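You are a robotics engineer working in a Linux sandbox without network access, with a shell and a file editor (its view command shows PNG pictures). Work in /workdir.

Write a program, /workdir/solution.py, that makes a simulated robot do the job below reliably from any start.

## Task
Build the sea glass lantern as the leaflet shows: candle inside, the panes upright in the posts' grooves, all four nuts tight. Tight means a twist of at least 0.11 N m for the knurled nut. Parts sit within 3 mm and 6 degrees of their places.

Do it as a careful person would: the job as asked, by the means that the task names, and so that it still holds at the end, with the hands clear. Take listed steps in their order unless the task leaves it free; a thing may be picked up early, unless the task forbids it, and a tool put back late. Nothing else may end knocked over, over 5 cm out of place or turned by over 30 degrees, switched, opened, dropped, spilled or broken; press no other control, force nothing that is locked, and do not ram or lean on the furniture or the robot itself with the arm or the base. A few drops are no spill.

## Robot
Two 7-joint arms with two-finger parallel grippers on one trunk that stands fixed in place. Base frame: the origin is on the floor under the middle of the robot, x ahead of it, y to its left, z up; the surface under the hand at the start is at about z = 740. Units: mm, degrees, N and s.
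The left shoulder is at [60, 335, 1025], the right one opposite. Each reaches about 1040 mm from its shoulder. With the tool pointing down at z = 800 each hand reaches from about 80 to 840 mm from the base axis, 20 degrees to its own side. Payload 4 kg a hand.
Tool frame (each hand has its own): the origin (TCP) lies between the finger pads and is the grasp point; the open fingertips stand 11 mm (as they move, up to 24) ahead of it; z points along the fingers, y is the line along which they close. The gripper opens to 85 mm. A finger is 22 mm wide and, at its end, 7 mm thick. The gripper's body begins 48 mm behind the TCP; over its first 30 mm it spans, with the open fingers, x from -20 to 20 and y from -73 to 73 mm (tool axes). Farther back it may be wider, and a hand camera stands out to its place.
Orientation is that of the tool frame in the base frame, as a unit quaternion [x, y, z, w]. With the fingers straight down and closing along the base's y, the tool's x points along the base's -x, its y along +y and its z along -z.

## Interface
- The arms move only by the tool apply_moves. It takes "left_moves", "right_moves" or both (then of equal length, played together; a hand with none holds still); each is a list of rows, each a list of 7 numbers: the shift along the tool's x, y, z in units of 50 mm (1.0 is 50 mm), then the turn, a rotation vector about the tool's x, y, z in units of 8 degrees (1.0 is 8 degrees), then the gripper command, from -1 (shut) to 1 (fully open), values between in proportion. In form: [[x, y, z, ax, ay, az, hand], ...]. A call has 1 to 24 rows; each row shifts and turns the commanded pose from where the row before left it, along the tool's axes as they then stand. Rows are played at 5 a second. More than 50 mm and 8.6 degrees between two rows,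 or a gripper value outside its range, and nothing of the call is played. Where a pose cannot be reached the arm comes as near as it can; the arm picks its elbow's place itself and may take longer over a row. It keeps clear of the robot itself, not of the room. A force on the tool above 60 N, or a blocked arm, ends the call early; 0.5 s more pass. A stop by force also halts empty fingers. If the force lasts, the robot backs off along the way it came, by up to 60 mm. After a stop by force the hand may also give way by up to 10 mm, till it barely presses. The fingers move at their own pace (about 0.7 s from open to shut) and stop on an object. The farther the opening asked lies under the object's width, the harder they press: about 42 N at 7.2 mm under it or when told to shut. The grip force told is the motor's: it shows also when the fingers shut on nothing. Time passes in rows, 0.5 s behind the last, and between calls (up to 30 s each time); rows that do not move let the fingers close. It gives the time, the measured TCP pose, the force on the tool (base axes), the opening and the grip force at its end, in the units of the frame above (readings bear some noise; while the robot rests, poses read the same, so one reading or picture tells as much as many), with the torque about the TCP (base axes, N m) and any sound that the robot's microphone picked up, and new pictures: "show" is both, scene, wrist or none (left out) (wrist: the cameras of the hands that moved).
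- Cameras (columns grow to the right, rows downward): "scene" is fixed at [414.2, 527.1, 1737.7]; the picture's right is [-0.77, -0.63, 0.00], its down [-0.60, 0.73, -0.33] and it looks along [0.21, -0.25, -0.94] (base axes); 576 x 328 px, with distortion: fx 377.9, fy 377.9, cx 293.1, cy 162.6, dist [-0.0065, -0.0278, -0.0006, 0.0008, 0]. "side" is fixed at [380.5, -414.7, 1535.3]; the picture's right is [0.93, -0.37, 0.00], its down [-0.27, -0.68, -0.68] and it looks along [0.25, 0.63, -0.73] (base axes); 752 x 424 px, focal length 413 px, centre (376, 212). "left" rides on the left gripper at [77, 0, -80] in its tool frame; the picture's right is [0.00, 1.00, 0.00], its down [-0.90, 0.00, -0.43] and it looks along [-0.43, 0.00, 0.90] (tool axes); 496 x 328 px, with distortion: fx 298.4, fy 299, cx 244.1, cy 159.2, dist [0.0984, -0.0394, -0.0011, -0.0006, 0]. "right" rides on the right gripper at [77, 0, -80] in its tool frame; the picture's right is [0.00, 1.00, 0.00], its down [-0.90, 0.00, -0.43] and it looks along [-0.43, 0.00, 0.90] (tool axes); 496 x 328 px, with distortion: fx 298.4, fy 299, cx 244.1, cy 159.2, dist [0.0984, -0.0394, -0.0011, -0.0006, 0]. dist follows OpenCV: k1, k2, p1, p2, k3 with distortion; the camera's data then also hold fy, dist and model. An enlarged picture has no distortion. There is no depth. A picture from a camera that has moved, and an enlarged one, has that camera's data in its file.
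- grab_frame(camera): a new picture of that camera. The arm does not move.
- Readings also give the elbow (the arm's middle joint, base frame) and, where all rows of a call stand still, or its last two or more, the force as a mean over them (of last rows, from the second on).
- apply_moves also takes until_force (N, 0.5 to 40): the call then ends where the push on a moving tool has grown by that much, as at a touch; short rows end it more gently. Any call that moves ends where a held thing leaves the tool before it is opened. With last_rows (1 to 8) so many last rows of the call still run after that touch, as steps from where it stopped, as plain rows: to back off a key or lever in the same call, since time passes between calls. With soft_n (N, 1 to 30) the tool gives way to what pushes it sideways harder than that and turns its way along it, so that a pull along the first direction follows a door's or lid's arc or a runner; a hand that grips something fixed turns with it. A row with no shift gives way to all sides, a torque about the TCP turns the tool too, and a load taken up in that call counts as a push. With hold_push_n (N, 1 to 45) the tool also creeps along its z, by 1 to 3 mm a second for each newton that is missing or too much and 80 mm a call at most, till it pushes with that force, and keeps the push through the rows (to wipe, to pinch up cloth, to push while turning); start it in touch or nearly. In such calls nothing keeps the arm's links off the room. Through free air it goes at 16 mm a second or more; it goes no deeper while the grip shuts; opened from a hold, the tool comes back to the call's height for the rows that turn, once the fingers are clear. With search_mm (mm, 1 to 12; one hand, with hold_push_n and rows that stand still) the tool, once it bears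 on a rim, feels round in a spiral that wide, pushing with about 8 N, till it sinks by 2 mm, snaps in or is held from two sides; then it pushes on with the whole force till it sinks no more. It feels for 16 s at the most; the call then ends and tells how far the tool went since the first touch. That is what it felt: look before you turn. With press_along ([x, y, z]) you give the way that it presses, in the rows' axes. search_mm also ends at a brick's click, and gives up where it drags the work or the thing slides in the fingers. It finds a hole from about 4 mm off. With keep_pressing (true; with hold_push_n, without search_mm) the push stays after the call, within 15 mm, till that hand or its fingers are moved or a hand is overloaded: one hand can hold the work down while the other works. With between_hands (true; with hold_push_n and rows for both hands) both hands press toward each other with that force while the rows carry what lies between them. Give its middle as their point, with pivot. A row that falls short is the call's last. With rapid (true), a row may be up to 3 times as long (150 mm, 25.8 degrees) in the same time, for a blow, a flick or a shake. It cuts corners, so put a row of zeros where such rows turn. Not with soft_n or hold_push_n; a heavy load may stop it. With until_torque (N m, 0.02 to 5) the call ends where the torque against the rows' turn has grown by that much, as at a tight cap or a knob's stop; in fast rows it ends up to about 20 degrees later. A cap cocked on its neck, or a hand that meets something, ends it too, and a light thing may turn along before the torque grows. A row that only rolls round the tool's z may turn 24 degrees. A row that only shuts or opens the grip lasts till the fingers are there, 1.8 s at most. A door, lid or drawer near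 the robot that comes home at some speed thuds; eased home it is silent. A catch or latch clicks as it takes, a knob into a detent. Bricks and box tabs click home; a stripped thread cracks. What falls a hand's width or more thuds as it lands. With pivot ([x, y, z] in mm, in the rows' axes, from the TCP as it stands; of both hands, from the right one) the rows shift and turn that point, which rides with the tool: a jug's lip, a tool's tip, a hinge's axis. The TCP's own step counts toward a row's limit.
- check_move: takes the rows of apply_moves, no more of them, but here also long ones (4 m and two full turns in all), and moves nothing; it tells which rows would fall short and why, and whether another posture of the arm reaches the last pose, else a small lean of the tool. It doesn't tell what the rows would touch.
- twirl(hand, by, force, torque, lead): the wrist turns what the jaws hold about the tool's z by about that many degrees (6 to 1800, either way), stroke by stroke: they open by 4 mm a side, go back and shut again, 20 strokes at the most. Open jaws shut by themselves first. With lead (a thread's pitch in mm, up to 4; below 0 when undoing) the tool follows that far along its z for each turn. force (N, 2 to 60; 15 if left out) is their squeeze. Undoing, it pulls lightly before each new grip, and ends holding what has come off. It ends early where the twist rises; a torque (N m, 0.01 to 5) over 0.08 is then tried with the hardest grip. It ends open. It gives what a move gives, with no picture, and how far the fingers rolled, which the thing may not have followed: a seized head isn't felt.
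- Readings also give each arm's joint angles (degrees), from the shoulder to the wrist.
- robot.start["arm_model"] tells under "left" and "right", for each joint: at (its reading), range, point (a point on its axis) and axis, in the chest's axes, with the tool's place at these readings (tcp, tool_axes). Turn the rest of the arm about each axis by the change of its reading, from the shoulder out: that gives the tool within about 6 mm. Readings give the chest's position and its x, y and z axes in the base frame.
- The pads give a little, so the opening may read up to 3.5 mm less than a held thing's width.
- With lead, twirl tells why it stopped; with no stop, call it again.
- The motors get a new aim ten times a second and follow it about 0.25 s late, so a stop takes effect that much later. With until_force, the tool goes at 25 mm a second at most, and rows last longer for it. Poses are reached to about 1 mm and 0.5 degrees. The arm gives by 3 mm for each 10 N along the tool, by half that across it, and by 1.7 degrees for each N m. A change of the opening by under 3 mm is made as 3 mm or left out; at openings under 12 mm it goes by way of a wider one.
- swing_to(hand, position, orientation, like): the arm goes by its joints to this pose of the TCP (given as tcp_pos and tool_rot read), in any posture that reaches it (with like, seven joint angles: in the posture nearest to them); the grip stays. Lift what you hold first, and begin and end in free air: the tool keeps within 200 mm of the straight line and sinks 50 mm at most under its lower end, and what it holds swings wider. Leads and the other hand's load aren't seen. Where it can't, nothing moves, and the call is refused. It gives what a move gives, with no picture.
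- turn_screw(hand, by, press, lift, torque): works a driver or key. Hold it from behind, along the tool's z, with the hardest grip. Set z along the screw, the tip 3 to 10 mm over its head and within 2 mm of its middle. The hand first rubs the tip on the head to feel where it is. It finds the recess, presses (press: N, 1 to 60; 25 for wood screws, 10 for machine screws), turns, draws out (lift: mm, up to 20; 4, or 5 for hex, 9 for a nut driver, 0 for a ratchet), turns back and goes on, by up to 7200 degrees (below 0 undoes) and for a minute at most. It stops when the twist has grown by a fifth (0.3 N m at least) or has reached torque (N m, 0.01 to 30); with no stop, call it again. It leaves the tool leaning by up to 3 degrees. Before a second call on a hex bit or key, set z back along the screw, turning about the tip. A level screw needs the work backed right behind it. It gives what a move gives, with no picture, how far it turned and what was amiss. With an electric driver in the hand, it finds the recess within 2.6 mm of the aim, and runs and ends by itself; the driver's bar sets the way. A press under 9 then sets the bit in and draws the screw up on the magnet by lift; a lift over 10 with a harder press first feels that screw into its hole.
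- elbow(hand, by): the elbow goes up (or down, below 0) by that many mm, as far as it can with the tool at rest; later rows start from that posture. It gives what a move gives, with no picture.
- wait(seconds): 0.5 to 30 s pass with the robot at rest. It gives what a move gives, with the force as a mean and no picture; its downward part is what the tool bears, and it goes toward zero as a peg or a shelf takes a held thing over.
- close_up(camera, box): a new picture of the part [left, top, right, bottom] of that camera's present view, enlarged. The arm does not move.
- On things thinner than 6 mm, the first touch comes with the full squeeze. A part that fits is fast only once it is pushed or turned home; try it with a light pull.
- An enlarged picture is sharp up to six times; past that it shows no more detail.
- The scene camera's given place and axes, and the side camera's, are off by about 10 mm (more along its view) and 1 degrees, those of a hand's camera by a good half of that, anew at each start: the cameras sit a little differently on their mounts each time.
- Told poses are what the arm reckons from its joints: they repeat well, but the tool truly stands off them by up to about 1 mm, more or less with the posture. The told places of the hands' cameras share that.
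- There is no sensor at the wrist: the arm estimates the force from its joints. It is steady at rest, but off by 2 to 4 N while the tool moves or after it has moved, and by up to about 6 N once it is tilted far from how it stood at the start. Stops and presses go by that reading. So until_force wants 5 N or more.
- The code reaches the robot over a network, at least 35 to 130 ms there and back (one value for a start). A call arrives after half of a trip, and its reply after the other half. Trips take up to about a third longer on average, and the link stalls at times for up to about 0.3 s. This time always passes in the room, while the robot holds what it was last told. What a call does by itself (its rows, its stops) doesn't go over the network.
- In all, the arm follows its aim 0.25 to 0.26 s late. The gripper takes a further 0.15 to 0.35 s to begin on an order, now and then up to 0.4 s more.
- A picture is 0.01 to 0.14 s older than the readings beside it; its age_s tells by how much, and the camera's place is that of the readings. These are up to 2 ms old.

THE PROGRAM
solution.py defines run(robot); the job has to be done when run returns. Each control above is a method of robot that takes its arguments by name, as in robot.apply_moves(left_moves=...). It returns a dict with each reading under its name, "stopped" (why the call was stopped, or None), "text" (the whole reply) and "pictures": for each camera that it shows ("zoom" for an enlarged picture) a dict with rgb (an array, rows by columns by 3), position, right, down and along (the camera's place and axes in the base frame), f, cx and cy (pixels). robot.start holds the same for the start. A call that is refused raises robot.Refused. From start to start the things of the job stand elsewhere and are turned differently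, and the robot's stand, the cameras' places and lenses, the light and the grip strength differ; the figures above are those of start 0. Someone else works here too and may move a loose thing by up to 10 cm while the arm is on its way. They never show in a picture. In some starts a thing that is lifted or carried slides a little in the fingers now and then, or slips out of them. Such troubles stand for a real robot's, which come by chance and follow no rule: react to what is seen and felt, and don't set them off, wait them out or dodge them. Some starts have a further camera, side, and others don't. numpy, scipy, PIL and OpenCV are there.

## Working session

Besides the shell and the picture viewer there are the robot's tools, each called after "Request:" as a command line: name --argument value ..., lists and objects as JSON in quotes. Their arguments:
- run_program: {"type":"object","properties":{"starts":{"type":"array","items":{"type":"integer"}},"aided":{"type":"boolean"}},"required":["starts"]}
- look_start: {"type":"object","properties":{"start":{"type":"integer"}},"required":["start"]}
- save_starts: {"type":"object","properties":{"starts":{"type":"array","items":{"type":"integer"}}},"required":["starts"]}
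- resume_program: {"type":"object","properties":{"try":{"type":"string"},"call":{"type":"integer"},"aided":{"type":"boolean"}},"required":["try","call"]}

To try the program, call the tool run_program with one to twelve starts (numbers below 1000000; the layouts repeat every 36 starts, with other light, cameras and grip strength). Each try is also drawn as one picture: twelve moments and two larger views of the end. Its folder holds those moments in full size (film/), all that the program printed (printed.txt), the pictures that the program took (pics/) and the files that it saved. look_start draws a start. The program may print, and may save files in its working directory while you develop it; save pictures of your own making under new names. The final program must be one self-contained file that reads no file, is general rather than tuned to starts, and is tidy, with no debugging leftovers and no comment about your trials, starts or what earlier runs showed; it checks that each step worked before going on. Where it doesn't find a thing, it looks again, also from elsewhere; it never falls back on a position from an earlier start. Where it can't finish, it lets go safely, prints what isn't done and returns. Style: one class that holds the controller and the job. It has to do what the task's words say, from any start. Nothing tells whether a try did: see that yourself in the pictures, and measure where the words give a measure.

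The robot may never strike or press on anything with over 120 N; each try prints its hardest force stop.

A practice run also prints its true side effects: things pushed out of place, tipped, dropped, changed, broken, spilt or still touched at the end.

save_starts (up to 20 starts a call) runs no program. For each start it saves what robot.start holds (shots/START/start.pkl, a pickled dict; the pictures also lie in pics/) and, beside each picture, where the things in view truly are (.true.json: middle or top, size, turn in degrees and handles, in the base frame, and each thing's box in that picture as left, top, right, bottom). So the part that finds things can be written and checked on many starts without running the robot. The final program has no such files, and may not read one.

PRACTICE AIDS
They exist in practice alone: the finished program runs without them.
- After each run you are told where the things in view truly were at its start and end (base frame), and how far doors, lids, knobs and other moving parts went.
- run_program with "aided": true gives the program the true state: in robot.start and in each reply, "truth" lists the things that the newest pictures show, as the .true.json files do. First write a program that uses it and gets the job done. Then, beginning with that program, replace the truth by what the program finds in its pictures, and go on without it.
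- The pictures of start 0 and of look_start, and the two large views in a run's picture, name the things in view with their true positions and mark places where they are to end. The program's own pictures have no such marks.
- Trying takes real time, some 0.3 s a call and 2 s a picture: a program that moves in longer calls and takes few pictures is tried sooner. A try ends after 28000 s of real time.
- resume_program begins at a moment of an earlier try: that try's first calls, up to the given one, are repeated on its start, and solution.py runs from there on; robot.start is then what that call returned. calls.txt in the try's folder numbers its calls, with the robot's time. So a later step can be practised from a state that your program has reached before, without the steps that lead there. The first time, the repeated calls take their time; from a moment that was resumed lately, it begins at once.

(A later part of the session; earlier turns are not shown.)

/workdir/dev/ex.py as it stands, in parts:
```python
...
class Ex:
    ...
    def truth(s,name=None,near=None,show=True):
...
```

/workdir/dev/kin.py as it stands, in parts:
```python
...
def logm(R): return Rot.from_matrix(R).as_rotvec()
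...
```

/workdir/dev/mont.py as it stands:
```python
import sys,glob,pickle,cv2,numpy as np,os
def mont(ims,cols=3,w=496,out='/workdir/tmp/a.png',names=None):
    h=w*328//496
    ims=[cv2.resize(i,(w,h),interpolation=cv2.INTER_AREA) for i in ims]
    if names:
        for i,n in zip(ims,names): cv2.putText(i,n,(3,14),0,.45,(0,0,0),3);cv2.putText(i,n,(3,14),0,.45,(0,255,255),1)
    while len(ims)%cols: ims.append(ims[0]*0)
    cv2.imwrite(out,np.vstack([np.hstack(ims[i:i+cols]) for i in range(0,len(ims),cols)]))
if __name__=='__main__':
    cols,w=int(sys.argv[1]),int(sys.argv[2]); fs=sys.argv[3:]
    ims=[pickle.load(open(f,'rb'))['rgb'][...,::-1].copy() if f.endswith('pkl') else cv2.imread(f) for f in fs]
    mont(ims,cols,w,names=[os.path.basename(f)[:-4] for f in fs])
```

View /workdir/tmp/b.png

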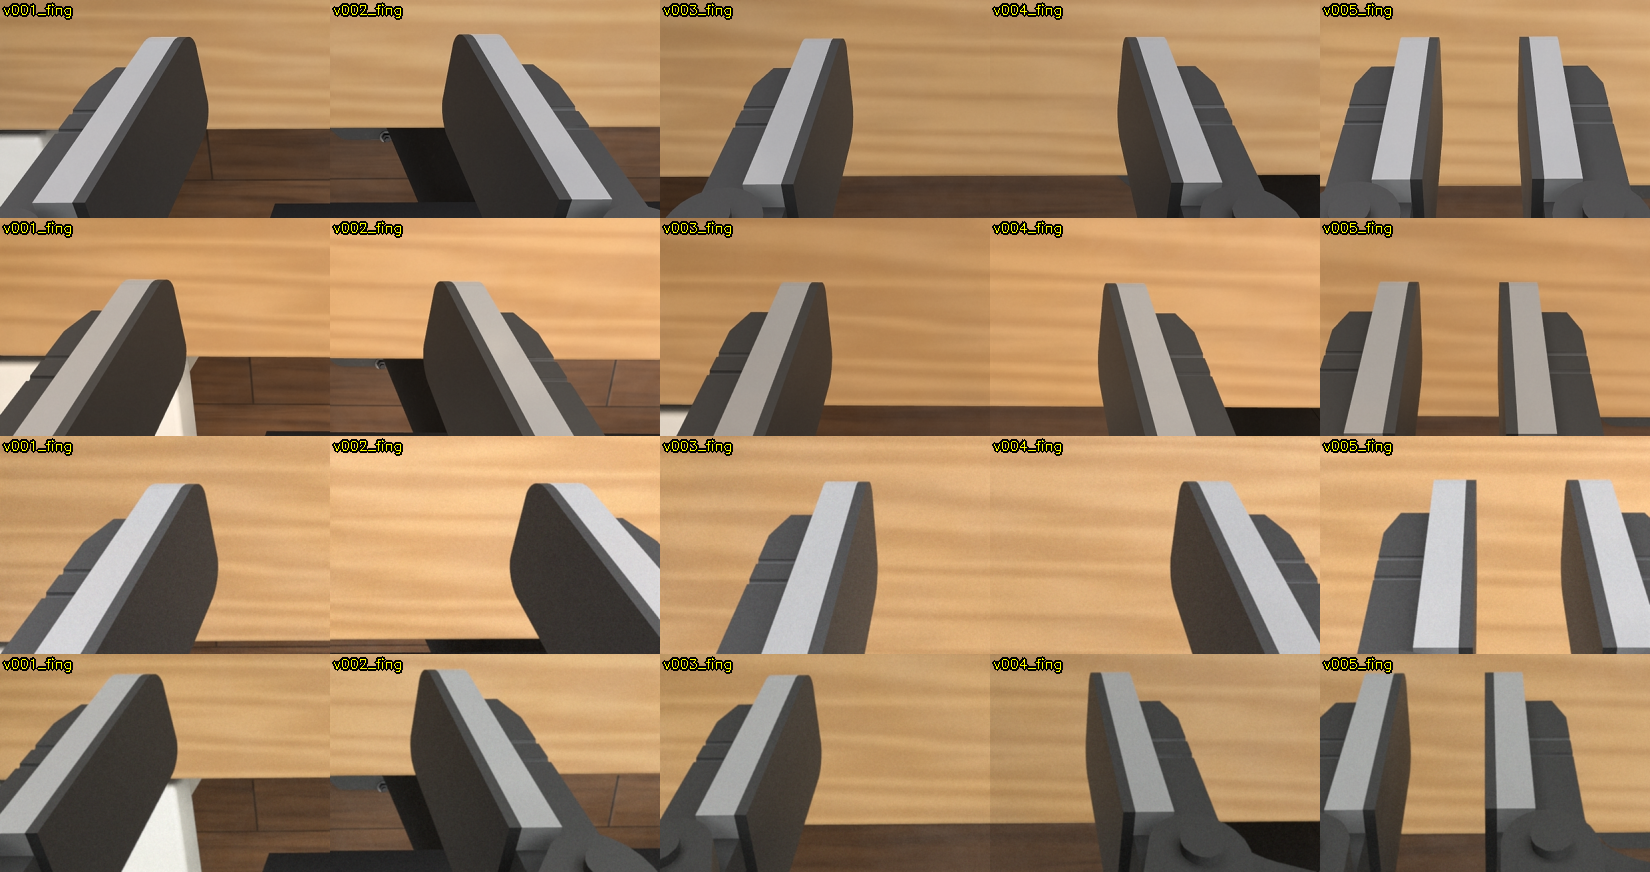

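View /workdir/tmp/a.png

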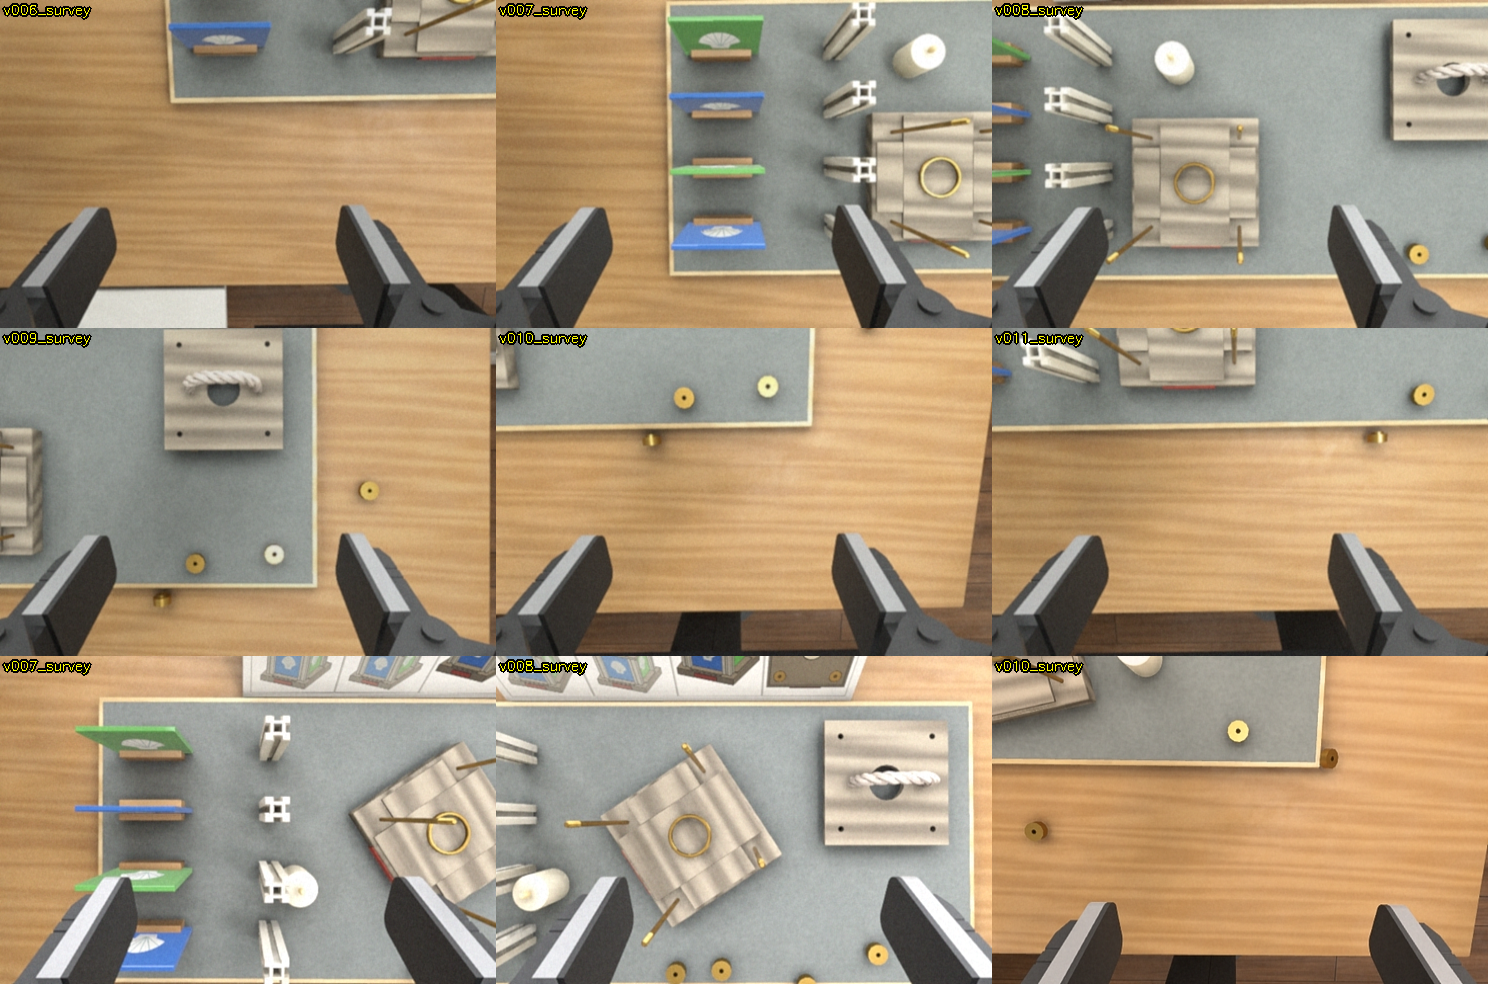

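```bash
cd /workdir; python3 -c "
import sys;sys.path.insert(0,'dev')
from kin import *
import pickle,glob,json
np.set_printoptions(precision=3,suppress=True,linewidth=170)
for d in sorted(glob.glob('runs/009*')):
    j=json.load(open(d+'/pics/000_left.json'))
    M=[];
    for f in sorted(glob.glob(d+'/v*.pkl')):
        p=pickle.load(open(f,'rb')); t,R=p['tool']; C=np.array([p['right'],p['down'],p['along']]).T
        M.append(np.r_[R.T@(p['position']-t),R.T@p['along']])
        if 'v006' in f: s=(p['f'],p['cx'],p['cy'],p['rgb'].shape)
        if 'v001' in f: s1=(p['f'],p['cx'],p['cy'],np.round(p['box']))
    print(d[-2:],j['f'],j['cx'],j['cy'],j.get('dist'),s,s1,np.mean(M,0),np.std(M,0)[:3],glob.glob(d+'/pics/000_side.png')!=[])
"; python3 dev/mont.py 6 250 runs/009_start{56,71}/v*cal*
```

```text
43 298.4 244.1 159.2 [0.0984, -0.0394, -0.0011, -0.0006, 0] (302.9, 244.0, 157.2, (324, 496, 3)) (920.7, 652.9, -115.4, array([ 27., 198., 189., 305.])) [ 76.851   0.269 -80.453  -0.429   0.      0.903] [0.299 0.312 0.22 ] True
45 298.4 244.1 159.2 [0.0984, -0.0394, -0.0011, -0.0006, 0] (302.9, 244.0, 157.2, (324, 496, 3)) (920.7, 652.9, -115.4, array([ 27., 198., 189., 305.])) [ 76.983   0.275 -80.225  -0.432   0.001   0.902] [0.321 0.306 0.383] True
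53 298.4 244.1 159.2 [0.0984, -0.0394, -0.0011, -0.0006, 0] (302.9, 244.0, 157.2, (324, 496, 3)) (920.7, 652.9, -115.4, array([ 27., 198., 189., 305.])) [ 76.728  -0.312 -80.662  -0.43   -0.      0.903] [0.221 0.405 0.217] True
56 298.4 244.1 159.2 [0.0984, -0.0394, -0.0011, -0.0006, 0] (302.9, 244.0, 157.2, (324, 496, 3)) (920.7, 652.9, -115.4, array([ 27., 198., 189., 305.])) [ 77.108  -0.354 -80.431  -0.431   0.      0.902] [0.367 0.357 0.184] True
58 298.4 244.1 159.2 [0.0984, -0.0394, -0.0011, -0.0006, 0] (302.9, 244.0, 157.2, (324, 496, 3)) (920.7, 652.9, -115.4, array([ 27., 198., 189., 305.])) [ 77.021  -0.421 -80.603  -0.429  -0.001   0.903] [0.409 0.385 0.186] True
59 298.4 244.1 159.2 [0.0984, -0.0394, -0.0011, -0.0006, 0] (302.9, 244.0, 157.2, (324, 496, 3)) (920.7, 652.9, -115.4, array([ 27., 198., 189., 305.])) [ 76.694   0.031 -80.588  -0.43   -0.      0.903] [0.313 0.33  0.359] True
62 298.4 244.1 159.2 [0.0984, -0.0394, -0.0011, -0.0006, 0] (302.9, 244.0, 157.2, (324, 496, 3)) (920.7, 652.9, -115.4, array([ 27., 198., 189., 305.])) [ 76.783   0.028 -80.408  -0.43    0.      0.903] [0.3   0.427 0.203] True
71 298.4 244.1 159.2 [0.0984, -0.0394, -0.0011, -0.0006, 0] (302.9, 244.0, 157.2, (324, 496, 3)) (920.7, 652.9, -115.4, array([ 27., 198., 189., 305.])) [ 76.891   0.161 -80.454  -0.43    0.      0.903] [0.372 0.48  0.344] True
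```

View /workdir/tmp/a.png

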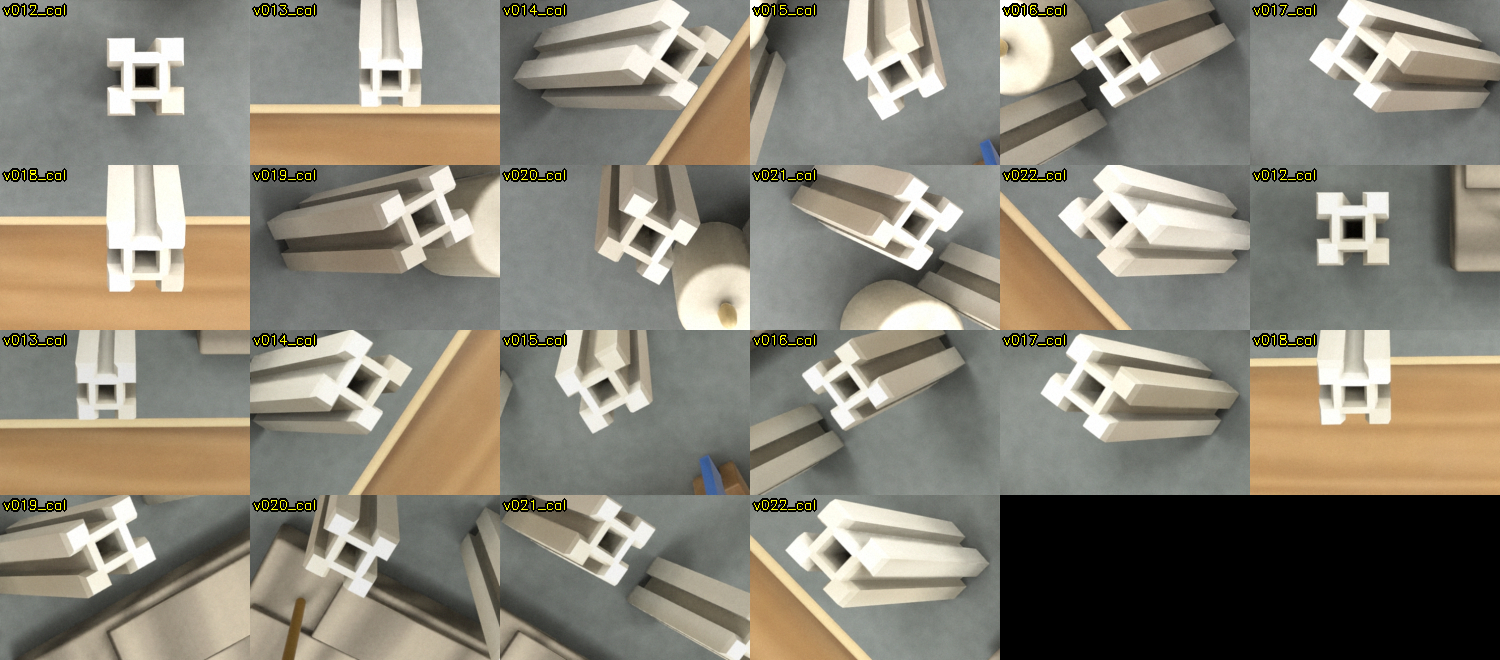

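```bash
cd /workdir; python3 -c "
import sys;sys.path.insert(0,'dev')
from kin import *
import pickle,glob,json
np.set_printoptions(precision=3,suppress=True,linewidth=170)
N=np.array([[0,1,0],[-.9026,0,-.4304],[-.4304,0,.9026]]).T
for d in sorted(glob.glob('runs/009*'))[:2]:
    for f in sorted(glob.glob(d+'/v*fing.pkl')+glob.glob(d+'/v*base.pkl')+glob.glob(d+'/v*ring.pkl')+glob.glob(d+'/v*tip.pkl')):
        p=pickle.load(open(f,'rb')); t,R=p['tool']; C=np.array([p['right'],p['down'],p['along']]).T
        print(f[-13:],p['age_s'],t,p['position'],R.T@(p['position']-t),np.degrees(logm(N.T@R.T@C)))
for s in range(4):
    d=pickle.load(open(f'shots/{s}/start.pkl','rb'));p=d['pictures']['left'];C=np.array([p['right'],p['down'],p['along']]).T;R=np.array(d['arm_model']['left']['tool_axes']).T
    print(R.T@(p['position']-d['left_tcp_pos']),np.degrees(logm(N.T@R.T@C)))
"; python3 dev/mont.py 5 300 runs/009_start{62,71}/v0{23,24,25,27,28,31,32,33,34,36}*
```

```text
v001_fing.pkl 0.123 [ 470.   330.4 1019.8] [ 531.5  330.6 1112.4] [ 76.623   0.425 -80.535] [ 0.138 -0.041 -0.052]
v002_fing.pkl 0.113 [ 470.   330.4 1019.8] [ 531.5  330.6 1112.4] [ 76.623   0.425 -80.535] [ 0.138 -0.041 -0.052]
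v003_fing.pkl 0.138 [ 470.   330.5 1019.9] [ 531.5  330.6 1112.5] [ 76.622   0.525 -80.534] [ 0.144 -0.042 -0.05 ]
v004_fing.pkl 0.107 [ 470.   330.5 1019.9] [ 531.5  330.6 1112.5] [ 76.622   0.525 -80.534] [ 0.144 -0.042 -0.05 ]
v005_fing.pkl 0.129 [ 470.   330.5 1019.9] [ 531.5  330.6 1112.5] [ 76.622   0.525 -80.534] [ 0.144 -0.042 -0.05 ]
v025_base.pkl 0.115 [700.  348.6 981.8] [ 735.5  348.8 1087.4] [ 77.056   0.532 -80.46 ] [0.142 0.105 0.06 ]
v026_ring.pkl 0.128 [700.  348.6 981.8] [ 735.6  348.8 1087.5] [ 77.189   0.534 -80.508] [0.13  0.134 0.078]
/v027_tip.pkl 0.108 [700.  348.6 981.8] [ 735.6  348.9 1087.4] [ 77.148   0.434 -80.417] [0.107 0.151 0.066]
/v028_tip.pkl 0.131 [700.  348.6 981.8] [ 735.5  349.  1087.3] [ 77.016   0.332 -80.368] [0.09  0.168 0.055]
/v029_tip.pkl 0.121 [700.  348.6 981.8] [ 735.5  349.1 1087.2] [ 76.975   0.232 -80.277] [0.081 0.179 0.052]
/v030_tip.pkl 0.111 [700.  348.6 981.8] [ 735.5  349.2 1087.2] [ 76.977   0.132 -80.277] [0.076 0.185 0.049]
v001_fing.pkl 0.027 [ 469.9  330.3 1020.3] [ 532.   329.9 1112.5] [ 76.985   0.227 -80.191] [-0.082  0.01  -0.058]
v002_fing.pkl 0.021 [ 469.9  330.3 1020.3] [ 532.   329.9 1112.4] [ 76.968   0.227 -80.093] [-0.081  0.004 -0.058]
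v003_fing.pkl 0.022 [ 469.9  330.3 1020.3] [ 532.   329.9 1112.5] [ 76.985   0.227 -80.191] [-0.082  0.01  -0.058]
v004_fing.pkl 0.029 [ 469.9  330.3 1020.3] [ 532.   329.9 1112.5] [ 76.985   0.227 -80.191] [-0.082  0.01  -0.058]
v005_fing.pkl 0.03 [ 469.9  330.3 1020.3] [ 532.   329.9 1112.5] [ 76.985   0.227 -80.191] [-0.082  0.01  -0.058]
v025_base.pkl 0.031 [716.7 261.2 981.7] [ 751.9  256.3 1087.2] [ 77.255   0.416 -80.155] [-0.151  0.069 -0.025]
v026_ring.pkl 0.048 [716.7 261.2 981.7] [ 751.9  256.2 1087.1] [ 77.223   0.515 -80.06 ] [-0.148  0.063 -0.02 ]
/v027_tip.pkl 0.041 [716.7 261.2 981.7] [ 751.9  256.2 1087.1] [ 77.223   0.515 -80.06 ] [-0.148  0.06  -0.02 ]
/v028_tip.pkl 0.025 [716.7 261.2 981.7] [ 751.9  256.2 1087.2] [ 77.265   0.515 -80.15 ] [-0.146  0.054 -0.02 ]
/v029_tip.pkl 0.038 [716.7 261.2 981.7] [ 751.9  256.2 1087.2] [ 77.265   0.515 -80.15 ] [-0.14   0.054 -0.02 ]
/v030_tip.pkl 0.038 [716.7 261.2 981.7] [ 751.9  256.2 1087.2] [ 77.265   0.515 -80.15 ] [-0.137  0.053 -0.02 ]
[ 76.908   0.49  -80.593] [-0.006  0.086  0.016]
[ 76.608   0.508 -80.292] [-0.006  0.03   0.021]
[ 77.236   0.42  -80.361] [ 0.066 -0.042  0.042]
[ 77.301  -0.251 -80.7  ] [ 0.097 -0.012 -0.021]
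```

View /workdir/tmp/a.png

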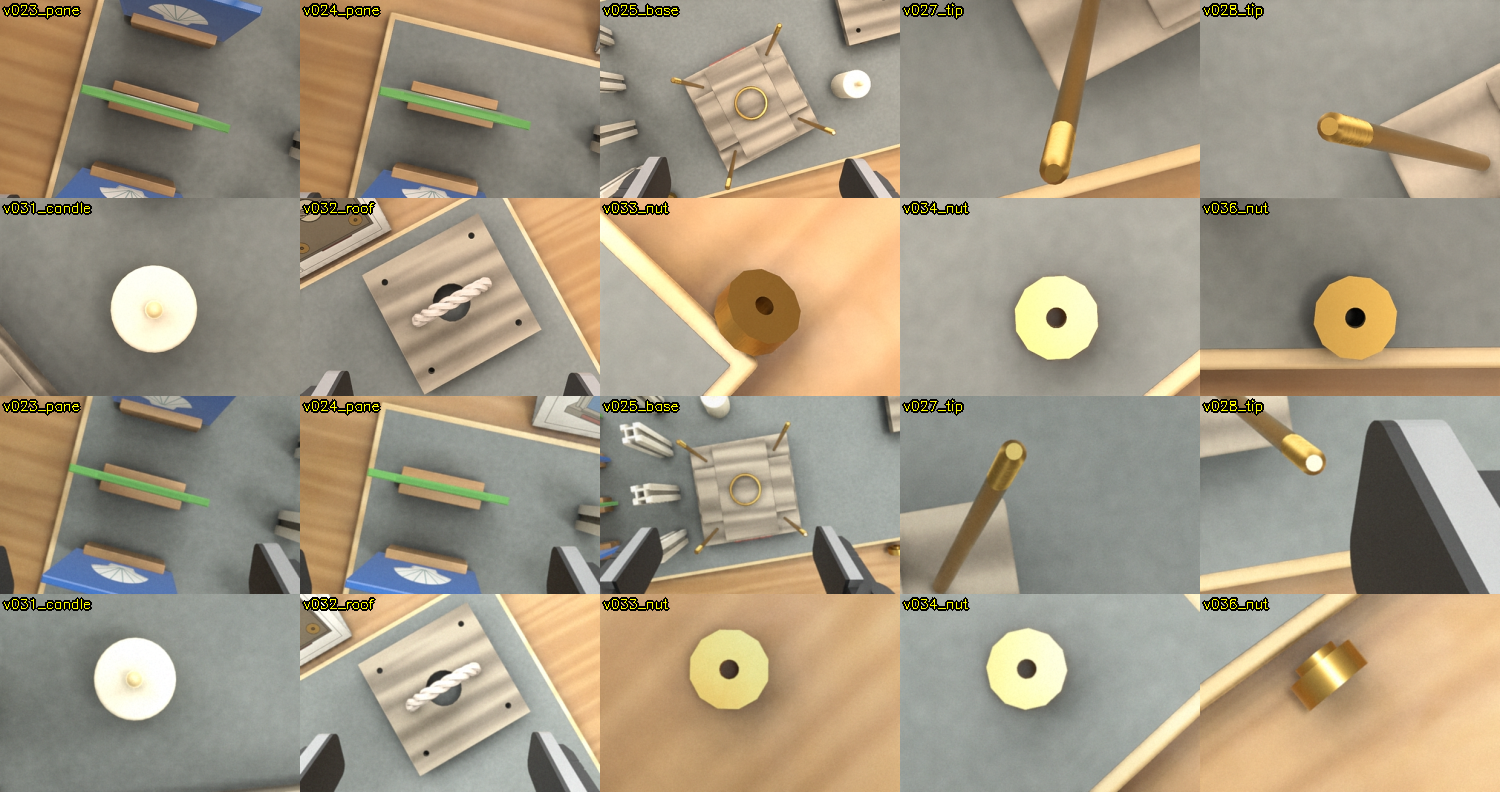

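```bash
cd /workdir; python3 -c "
import sys;sys.path.insert(0,'dev')
from kin import *
import pickle,glob,json
np.set_printoptions(precision=2,suppress=True,linewidth=170)
N=np.array([[0,1,0],[-.9026,0,-.4304],[-.4304,0,.9026]]).T
for d in sorted(glob.glob('runs/009*'))[:1]:
    for f in sorted(glob.glob(d+'/v*.pkl'))[4:25]:
        p=pickle.load(open(f,'rb')); t,R=p['tool']; C=np.array([p['right'],p['down'],p['along']]).T
        print(f[-10:-4],'tool',R.T@(p['position']-t),np.degrees(logm(R.T@C@N.T)),'base',p['position']-t-R@[77,0,-80.4],np.degrees(logm(C@N.T@R.T)))
"; python3 dev/mont.py 3 400 runs/009_start58/v03[3-6]* runs/009_start58/v01[01]*
```

```text
5_fing tool [ 76.62   0.53 -80.53] [ 0.06  0.14 -0.03] base [-0.39 -0.53  0.07] [ 0.05 -0.14  0.04]
survey tool [ 76.37   0.16 -80.63] [0.11 0.17 0.07] base [-0.66 -0.16  0.05] [ 0.12 -0.17 -0.04]
survey tool [ 76.74   0.57 -80.46] [ 0.07  0.17 -0.02] base [-0.26 -0.57 -0.06] [ 0.06 -0.17  0.05]
survey tool [ 76.66   0.03 -80.63] [ 0.    0.11 -0.11] base [-0.41 -0.03  0.06] [-0.04 -0.11  0.1 ]
survey tool [ 77.22  -0.11 -80.78] [ 0.02  0.15 -0.12] base [0.04 0.11 0.44] [-0.03 -0.15  0.12]
survey tool [ 76.62   0.08 -80.77] [0.01 0.21 0.04] base [-0.46 -0.08  0.26] [ 0.02 -0.21 -0.03]
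survey tool [ 76.46   0.28 -80.19] [0.   0.13 0.01] base [-0.46 -0.28 -0.35] [ 0.   -0.13 -0.01]
12_cal tool [ 76.88   0.5  -80.59] [0.01 0.07 0.02] base [-0.18 -0.5   0.12] [ 0.01 -0.07 -0.02]
13_cal tool [ 76.76   0.21 -80.25] [-0.03  0.05 -0.02] base [-0.24 -0.21 -0.15] [-0.03 -0.05  0.02]
14_cal tool [ 77.02   0.67 -80.33] [0.13 0.05 0.01] base [-0.56 -0.36 -0.06] [ 0.02 -0.14  0.01]
15_cal tool [ 77.56   0.35 -80.57] [ 0.16 -0.11 -0.02] base [-0.59 -0.31  0.17] [ 0.01 -0.19  0.01]
16_cal tool [ 77.42  -0.29 -80.09] [-0.01 -0.15 -0.04] base [ 0.04 -0.51 -0.31] [ 0.13 -0.06  0.04]
17_cal tool [ 77.01   0.67 -80.28] [0.04 0.01 0.12] base [-0.49 -0.46 -0.12] [ 0.03 -0.05 -0.11]
18_cal tool [ 76.05   0.49 -80.44] [-0.03  0.13  0.13] base [-0.95 -0.49 -0.04] [-0.02 -0.13 -0.13]
19_cal tool [ 76.68  -0.07 -80.28] [-0.05  0.03  0.02] base [-0.21 -0.21 -0.18] [ 0.01 -0.05 -0.03]
20_cal tool [ 76.99  -0.47 -80.35] [-0.16 -0.09  0.08] base [-0.4  -0.25 -0.05] [ 0.01 -0.18 -0.08]
21_cal tool [ 76.8   -0.62 -80.09] [-0.03 -0.05  0.06] base [-0.44 -0.48 -0.31] [-0.03 -0.05 -0.06]
22_cal tool [ 76.42  -0.03 -80.28] [-0.2   0.   -0.05] base [-0.37 -0.4  -0.22] [-0.13 -0.16  0.02]
3_pane tool [ 76.93   0.81 -80.27] [-0.04  0.03  0.01] base [ 0.32 -0.74 -0.14] [-0.02 -0.05 -0.03]
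4_pane tool [ 76.74   0.24 -81.06] [-0.18  0.26  0.02] base [-0.4  -0.4   0.49] [-0.06 -0.3  -0.09]
5_base tool [ 77.06   0.53 -80.46] [-0.12  0.14  0.01] base [ 0.03 -0.53  0.08] [-0.1  -0.14 -0.06]
```

View /workdir/tmp/a.png

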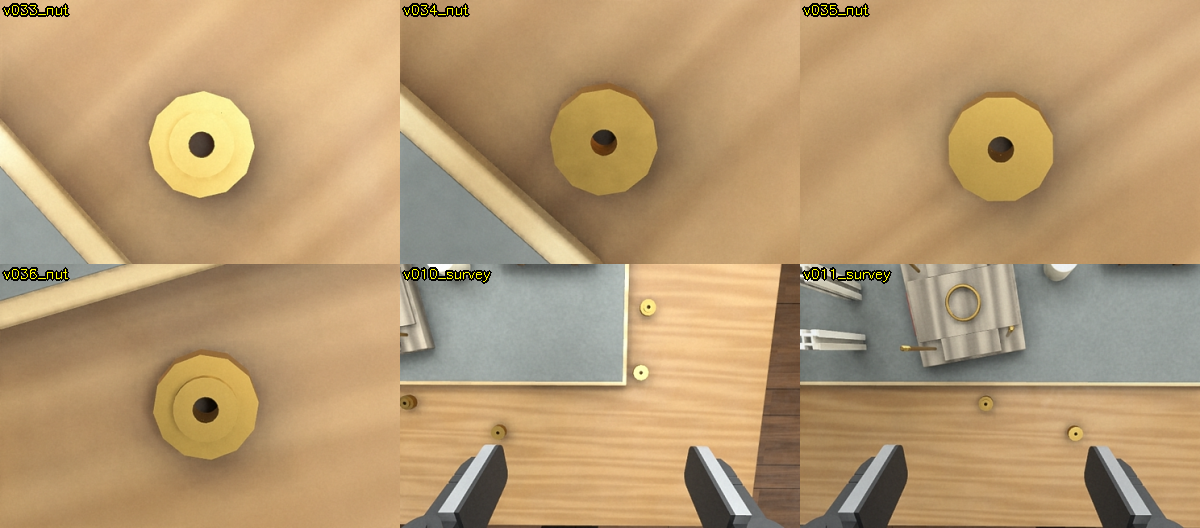

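```bash
cd /workdir; cat > dev/p1_core.py <<'EOF'
"""Builds the sea glass lantern with the left hand, guided by that hand's camera.

Lengths are in mm and angles in degrees. A pose is a 4 x 4 matrix; a part's origin is the middle of its foot.
"""
from itertools import product
from types import SimpleNamespace as Record

import cv2
import numpy as np
from numpy.linalg import inv, norm
from scipy.spatial.transform import Rotation


# ---------------------------------------------------------------- poses

def shift(x=0.0, y=0.0, z=0.0):
    pose = np.eye(4)
    pose[:3, 3] = x, y, z
    return pose


def turn(x=0.0, y=0.0, z=0.0):
    """The pose that turns by a rotation vector."""
    pose = np.eye(4)
    pose[:3, :3] = cv2.Rodrigues(np.radians([x, y, z], dtype=float))[0]
    return pose


def turn_of(pose):
    return Rotation.from_matrix(pose[:3, :3]).as_rotvec(degrees=True)


def placed(pose, point):
    """The same orientation at another point."""
    pose = pose.copy()
    pose[:3, 3] = point
    return pose


def apply(pose, points):
    return np.asarray(points, float) @ pose[:3, :3].T + pose[:3, 3]


def heading(vector):
    return float(np.degrees(np.arctan2(vector[1], vector[0])))


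def tilt_of(pose):
    return float(np.degrees(np.arccos(np.clip(pose[2, 2], -1, 1))))


def wrap(angle, period=360.0):
    return (angle + period / 2) % period - period / 2


def apart(a, b):
    """The level distance between two poses."""
    return float(norm(a[:2, 3] - b[:2, 3]))


def unit(vectors):
    return vectors / (norm(vectors, axis=-1, keepdims=True) + 1e-12)


def downward(yaw, pitch=0.0):
    """The tool pointing down, its camera on the side `yaw`, the fingers leaning that way by `pitch`."""
    return turn(z=yaw) @ turn(x=180) @ turn(y=pitch)


# ---------------------------------------------------------------- shapes

def edge(start, end, face_a, face_b, step, sharp=True):
    """Samples of an edge: point, direction, the normals of its two faces, and whether it shows off the outline."""
    start, end = np.asarray(start, float), np.asarray(end, float)
    count = max(1, round(norm(end - start) / step))
    points = start + (np.arange(count)[:, None] + 0.5) / count * (end - start)
    return np.c_[points, np.tile(np.r_[unit(end - start), face_a, face_b, sharp], (count, 1))]


def rim(corners, z, up, step):
    """The edges round the upper (up = 1) or lower (-1) face of a prism; a hole's corners run clockwise."""
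    return np.vstack([edge((*a, z), (*b, z), (0, 0, up), unit(np.array([b[1] - a[1], a[0] - b[0], 0])), step)
                      for a, b in zip(corners, np.roll(corners, -1, 0))])


def flanks(corners, low, high, step, sharp=False):
    """The upright edges of a prism."""
    sides = np.roll(corners, -1, 0) - corners
    normals = unit(np.c_[sides[:, 1], -sides[:, 0], np.zeros(len(sides))])
    return np.vstack([edge((*corner, low), (*corner, high), normals[i - 1], normals[i], step, sharp)
                      for i, corner in enumerate(corners)])


def circle(radius, count=48, middle=(0, 0), phase=0.0):
    angles = np.radians(phase) + np.arange(count) * 2 * np.pi / count
    return radius * np.c_[np.cos(angles), np.sin(angles)] + middle


def oblong(half_x, half_y):
    return np.array([(half_x, half_y), (-half_x, half_y), (-half_x, -half_y), (half_x, -half_y)], float)


def fourfold(corners):
    return np.vstack([np.array(corners, float) @ turn(z=angle)[:2, :2].T for angle in (0, 90, 180, 270)])


def moved_edges(pose, edges):
    directions = (edges[:, 3:12].reshape(-1, 3) @ pose[:3, :3].T).reshape(-1, 9)
    return np.c_[apply(pose, edges[:, :3]), directions, edges[:, 12]]


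def block(half_x, half_y, low, high, middle=(0, 0), rounding=0.0):
    return (*middle, (low + high) / 2, half_x, half_y, (high - low) / 2, rounding)


def drum(radius, low, high, middle=(0, 0)):
    return block(radius, radius, low, high, middle, radius)


def distance(solids, points):
    """How far points lie outside the nearest of some blocks and drums; below 0 inside."""
    nearest = np.full(points.shape[:-1], np.inf)
    for solid in np.asarray(solids, float):
        out = np.abs(points - solid[:3]) - solid[3:6]
        x, y, z = out[..., 0] + solid[6], out[..., 1] + solid[6], out[..., 2]
        flat = np.hypot(np.maximum(x, 0), np.maximum(y, 0)) + np.minimum(np.maximum(x, y), 0) - solid[6]
        nearest = np.minimum(nearest, np.hypot(np.maximum(flat, 0), np.maximum(z, 0))
                             + np.minimum(np.maximum(flat, z), 0))
    return nearest


def corners_of(solid):
    return np.array(solid[:3]) + np.array(list(product((-1, 1), repeat=3))) * solid[3:6]


# ---------------------------------------------------------------- pictures

def make_view(picture, camera, hiding=()):
    """A picture with its camera's pose. `hiding` holds the corners of convex things that cover parts of it."""
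    lab = cv2.cvtColor(np.asarray(picture["rgb"], np.float32) / 255, cv2.COLOR_RGB2Lab)
    view = Record(lab=cv2.GaussianBlur(lab, (0, 0), 0.8), camera=camera, f=picture["f"], grains={},
                  centre=np.array([picture["cx"], picture["cy"]]) - 0.5, clear=np.zeros(lab.shape[:2], np.uint8))
    view.clear[3:-3, 3:-3] = 1
    for corners in hiding:
        pixels, depth = project(view, corners)
        if depth.min() > 5:
            cv2.fillConvexPoly(view.clear, cv2.convexHull(np.round(pixels).astype(np.int32)), 0)
    return view


def project(view, points):
    local = (np.asarray(points, float) - view.camera[:3, 3]) @ view.camera[:3, :3]
    return view.f * local[..., :2] / np.maximum(local[..., 2:], 1) + view.centre, local[..., 2]


def ray(view, pixels):
    flat = (np.asarray(pixels, float) - view.centre) / view.f
    return np.concatenate([flat, np.ones_like(flat[..., :1])], -1) @ view.camera[:3, :3].T


def on_plane(view, pixels, point, normal=(0, 0, 1)):
    """Where the rays through pixels meet a plane."""
    rays, eye = ray(view, pixels), view.camera[:3, 3]
    return eye + rays * (np.dot(point - eye, normal) / np.dot(rays, normal))[..., None]


def sample(image, pixels, border=cv2.BORDER_REPLICATE):
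    grid = np.asarray(pixels, np.float32)
    values = cv2.remap(image, grid.reshape(len(grid), -1, 2), None, cv2.INTER_LINEAR, borderMode=border)
    return values.reshape(grid.shape[:-1] + image.shape[2:])


def in_sight(view, pixels):
    return sample(view.clear, pixels, cv2.BORDER_CONSTANT) > 0


def seen_edges(view, shape, pose):
    """The edge samples that face the camera: their points, pixels, normals in the picture, and pixels per mm."""
    edges = shape.edges
    toward = unit(apply(inv(pose), view.camera[:3, 3]) - edges[:, :3])
    front_a, front_b = (edges[:, 6:9] * toward).sum(1) > 0, (edges[:, 9:12] * toward).sum(1) > 0
    keep = np.where(edges[:, 12] > 0, front_a | front_b, front_a != front_b)
    keep &= norm(np.cross(edges[:, 3:6], toward), axis=1) > 0.05 + 0.55 * (np.arange(len(edges)) * 0.618 % 1)
    edges, toward = edges[keep], toward[keep]
    sight_lines = edges[:, None, :3] + toward[:, None] * np.array([1.5, 3, 6, 10, 16, 25, 40])[:, None]
    edges = edges[distance(shape.solids, sight_lines).min(1) > -0.25]
    points = apply(pose, edges[:, :3])
    pixels, depth = project(view, points)
    along = unit(project(view, points + 0.1 * edges[:, 3:6] @ pose[:3, :3].T)[0] - pixels)
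    return points, pixels, np.c_[-along[:, 1], along[:, 0]], view.f / np.maximum(depth, 1)


def grain(view, shrink):
    """The direction of the edges in a picture, as a doubled angle, and near 0 where there is none."""
    if shrink not in view.grains:
        lab = cv2.resize(view.lab, None, fx=1 / shrink, fy=1 / shrink, interpolation=cv2.INTER_AREA)
        dx, dy = cv2.Scharr(lab, -1, 1, 0, scale=1 / 32), cv2.Scharr(lab, -1, 0, 1, scale=1 / 32)
        xx, yy, xy = (dx * dx).sum(2), (dy * dy).sum(2), (dx * dy).sum(2)
        weight = cv2.resize(view.clear, lab.shape[1::-1]) / (xx + yy + 2.0 + 4 * np.median(xx + yy))
        view.grains[shrink] = np.dstack([(xx - yy) * weight, 2 * xy * weight]).astype(np.float32)
    return view.grains[shrink]


def doubled(normals):
    return np.c_[normals[:, 0] ** 2 - normals[:, 1] ** 2, 2 * normals[:, 0] * normals[:, 1]]


def peaks(scores, count, spacing):
    """The highest points of a map, as (score, pixel)."""
    scores, found = scores.copy(), []
    for _ in range(count):
        _, best, _, pixel = cv2.minMaxLoc(scores)
        found.append((best, np.array(pixel, float)))
        cv2.circle(scores, pixel, max(2, int(spacing)), -1e6, -1)
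    return found


def match(view, shape, poses, reach=np.inf, count=1, cell=0.8, normal=(0, 0, 1)):
    """Slides a shape over a picture from each of some poses, within a plane; gives (score, pose), best first."""
    found = []
    for pose in poses:
        points, pixels, normals, scale = seen_edges(view, shape, pose)
        if len(points) < 8 or np.ptp(pixels, axis=0).max() > 1500:
            continue
        shrink = max(1, round(cell * scale.mean()))
        field, middle = grain(view, shrink), points.mean(0)
        home = project(view, middle)[0]
        cells = np.round((pixels - home) / shrink).astype(int)
        half = np.abs(cells).max(0)
        stencil = np.zeros((2 * half[1] + 1, 2 * half[0] + 1, 2), np.float32)
        np.add.at(stencil, (cells[:, 1] + half[1], cells[:, 0] + half[0]), doubled(normals) / len(cells))
        scores = sum(cv2.filter2D(field[..., i], -1, stencil[..., i], borderType=cv2.BORDER_CONSTANT) for i in (0, 1))
        rows, columns = np.indices(scores.shape) * shrink
        scores[np.hypot(columns - home[0], rows - home[1]) > reach * scale.mean() + shrink] = -1
        for score, pixel in peaks(scores, count, 10 * scale.mean() / shrink):
            there = on_plane(view, (pixel + 0.5) * shrink - 0.5, middle, normal)
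            found.append((score, shift(*(there - middle)) @ pose))
    return sorted(found, key=lambda hit: -hit[0])


def edge_offsets(view, shape, pose, reach):
    """Looks across each seen edge for the nearest clear step in colour.

    Gives the points, the way each is measured along, how far off its step lies, and how clear that is (0 to 1).
    """
    points, pixels, normals, scale = seen_edges(view, shape, pose)
    keep = in_sight(view, pixels) if len(points) else np.zeros(0, bool)
    if not keep.any():
        return np.zeros((0, 8))
    points, pixels, normals, scale = points[keep], pixels[keep], normals[keep], scale[keep]
    span = np.maximum(reach * scale, 1.6)[:, None]
    steps = np.arange(-int(span.max()) - 3, int(span.max()) + 4)
    lines = pixels[:, None] + steps[:, None] * normals[:, None]
    along = np.c_[normals[:, 1], -normals[:, 0]][:, None] * np.clip(0.2 * scale, 0.5, 2)[:, None, None]
    profile = sum(sample(view.lab, lines + k * along) for k in (-1, 0, 1)) / 3
    slope = norm(profile[:, 2:] - profile[:, :-2], axis=2) / 2
    before, here, after, steps = slope[:, :-2], slope[:, 1:-1], slope[:, 2:], steps[2:-2]
    merit = np.sqrt(here) * np.maximum(1 - (steps / (span + 0.5)) ** 2, 0) * ((here >= before) & (here > after))
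    best = np.arange(len(points)), merit.argmax(1)
    bend = np.minimum(before[best] - 2 * here[best] + after[best], -1e-6)
    offset = steps[best[1]] + np.clip((before[best] - after[best]) / (2 * bend), -0.5, 0.5)
    clarity = here[best] ** 4 / (here[best] ** 4 + 1.0) * (merit[best] > 0)
    ways = np.c_[normals, -(normals * (pixels - view.centre)).sum(1) / view.f] @ view.camera[:3, :3].T
    return np.c_[points, ways, offset / scale, clarity]


def fit(views, shape, pose, freedom, reaches=(2.0, 1.2, 0.7, 0.5, 0.35), axes=None):
    """Draws a shape's edges onto those in pictures; gives (the share of them that is found, the pose).

    `freedom` is how far the pose may well be off along and about x, y and z of `axes` (else the base frame's).
    """
    axes = shift(*pose[:3, 3]) if axes is None else axes
    stiffness, total = 1 / (np.asarray(freedom, float) + 1e-4) ** 2, np.zeros(6)
    for reach in reaches:
        found = np.vstack([edge_offsets(view, shape, pose, reach) for view in views])
        points, ways = apply(inv(axes), found[:, :3]), found[:, 3:6] @ axes[:3, :3]
        slopes, change = np.c_[ways, np.radians(np.cross(points, ways))], np.zeros(6)
        for spread in reach * np.array([1.0, 0.6, 0.4, 0.3]):
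            weight = found[:, 7] / (1 + ((found[:, 6] - slopes @ change) / spread) ** 2) ** 2 / 0.3 ** 2
            change = np.linalg.solve(slopes.T * weight @ slopes + np.diag(stiffness),
                                     slopes.T @ (weight * found[:, 6]) - stiffness * total)
        total += change
        pose = axes @ shift(*change[:3]) @ turn(*change[3:]) @ inv(axes) @ pose
    return support(views, shape, pose, reaches[-1]), pose


def support(views, shape, pose, reach=0.35):
    """The share of a shape's edges that pictures show where a pose puts them."""
    found = np.vstack([edge_offsets(view, shape, pose, reach) for view in views])
    return float((found[:, 7] * (np.abs(found[:, 6]) < reach)).sum() / max(len(found), 20))
EOF
cat > dev/vt.py <<'EOF'
import sys,pickle,glob,time; sys.path.insert(0,'/workdir/dev')
from p1_core import *
from mont import mont
np.set_printoptions(precision=2,suppress=True,linewidth=170)
NOM=np.eye(4); NOM[:3,:3]=np.array([[0,1,0],[-.9026,0,-.4304],[-.4304,0,.9026]]).T; NOM[:3,:3]=Rotation.from_matrix(NOM[:3,:3]).as_matrix(); NOM[:3,3]=77,0,-80.4
def load(f): return pickle.load(open(f,'rb'))
def told(p):
    T=np.eye(4); T[:3,:3]=Rotation.from_matrix(np.array([p['right'],p['down'],p['along']]).T).as_matrix(); T[:3,3]=p['position']; return T
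def rgbof(view): return (np.clip(cv2.cvtColor(view.lab,cv2.COLOR_Lab2BGR),0,1)*255).astype(np.uint8)
def draw(view,items,k=1,img=None):
    im=cv2.resize(rgbof(view) if img is None else img[...,::-1],None,fx=k,fy=k,interpolation=cv2.INTER_CUBIC)
    m=cv2.resize(view.clear,None,fx=k,fy=k)==0; im[m]=(im[m]*.7+np.array([60,0,0])).astype(np.uint8)
    for shape,pose in items:
        for u in seen_edges(view,shape,pose)[1]:
            u=np.round((u+.5)*k-.5).astype(int)
            if np.abs(u).max()<1e4: cv2.circle(im,tuple(map(int,u)),1,(0,0,255),-1)
    return im
EOF
cat > dev/ba.py <<'EOF'
from vt import *
from scipy.optimize import least_squares
POST=Record(edges=np.vstack([rim(fourfold([(7,3.6),(11,3.6),(11,11),(3.6,11),(3.6,7)]),99.5,1,1.2),rim(oblong(4,4)[::-1],100,1,1.2),flanks(oblong(11,11),0,98,3,True)]),solids=[block(7,7,0,99)]+[block(3.7,3.7,0,99,m) for m in oblong(7.3,7.3)])
cal={}
for d in sorted(glob.glob('runs/009*')):
    T=load(d+'/truth.pk'); c=sorted(t['centre'] for t in T if 'post' in t['name'])[0]
    P=shift(c[0],c[1],752); pics=[load(f) for f in sorted(glob.glob(d+'/v*cal.pkl'))]
    x=np.zeros(9)
    for it in range(2):
        obs=[];ims=[]
        for p in pics:
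            v=make_view(p,told(p)@shift(*x[:3])@turn(*x[3:6])); s,Q=match(v,POST,[shift(*x[6:])@P],20,cell=.5)[0]; s2,Q=fit([v],POST,Q,[5,5,0,0,0,0])
            obs.append((p,project(v,apply(Q,[0,0,95]))[0])); ims.append(draw(v,[(POST,Q)]))
        def res(x,mode=0):
            r=[]
            for p,u in obs:
                C=told(p)
                if mode: C=np.eye(4);C[:3,3],C[:3,:3]=p['tool'];C=C@NOM
                v=Record(camera=C@shift(*x[:3])@turn(*x[3:6]),f=p['f'],centre=np.array([p['cx'],p['cy']])-.5)
                q,z=project(v,apply(P,[0,0,95])+x[6:]); r+=list((q-u)*z/v.f)
            return r
        o=least_squares(res,x); x=o.x
    o2=least_squares(res,x,args=(1,))
    print(d[-2:],x,'rms %.3f %.3f'%(np.std(o.fun),np.std(o2.fun)),'sd',np.sqrt(np.diag(inv(o.jac.T@o.jac)))*np.std(o.fun)*1.3)
    cal[d]=x
pickle.dump(cal,open('tmp/cal.pk','wb'))
mont(ims[:6],3)
EOF
python3 dev/ba.py
```

```text
43 [ 1.46  1.79  1.66 -0.08 -0.16  0.31  0.65  0.6  -1.99] rms 0.264 0.216 sd [0.5  0.58 1.18 0.16 0.1  0.06 0.13 0.11 1.07]
45 [ 3.53 -1.64  0.31  0.22  0.44 -0.34 -1.06  0.05  0.13] rms 0.244 0.224 sd [0.46 0.53 1.09 0.15 0.1  0.06 0.12 0.1  1.01]
53 [ -3.76  -1.52 -10.59  -0.4    0.38  -0.08  -0.52   0.38  -1.12] rms 0.199 0.156 sd [0.4  0.45 0.89 0.12 0.08 0.05 0.1  0.08 0.82]
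56 [-5.79  3.47 13.75  0.45  0.03 -0.02  0.02  0.55 -0.56] rms 0.157 0.165 sd [0.28 0.33 0.68 0.09 0.06 0.04 0.08 0.06 0.63]
58 [ 0.6  -0.54 -1.47  0.39 -0.24 -0.38  0.15  1.3  -0.18] rms 0.246 0.285 sd [0.47 0.54 1.09 0.15 0.1  0.06 0.12 0.1  1.  ]
59 [-0.1   1.18  2.15 -0.06  0.45  0.13 -0.27  0.33 -0.82] rms 0.166 0.218 sd [0.31 0.36 0.74 0.1  0.06 0.04 0.08 0.07 0.68]
62 [-4.85 -5.3  14.27  0.08  0.41 -0.68 -0.23  1.22 -1.69] rms 0.220 0.242 sd [0.4  0.46 0.98 0.13 0.08 0.05 0.11 0.09 0.92]
71 [ 7.95  4.15  1.36 -0.48 -0.26  0.57 -0.64 -0.17 -1.66] rms 0.182 0.225 sd [0.34 0.39 0.81 0.11 0.07 0.04 0.09 0.07 0.74]
```

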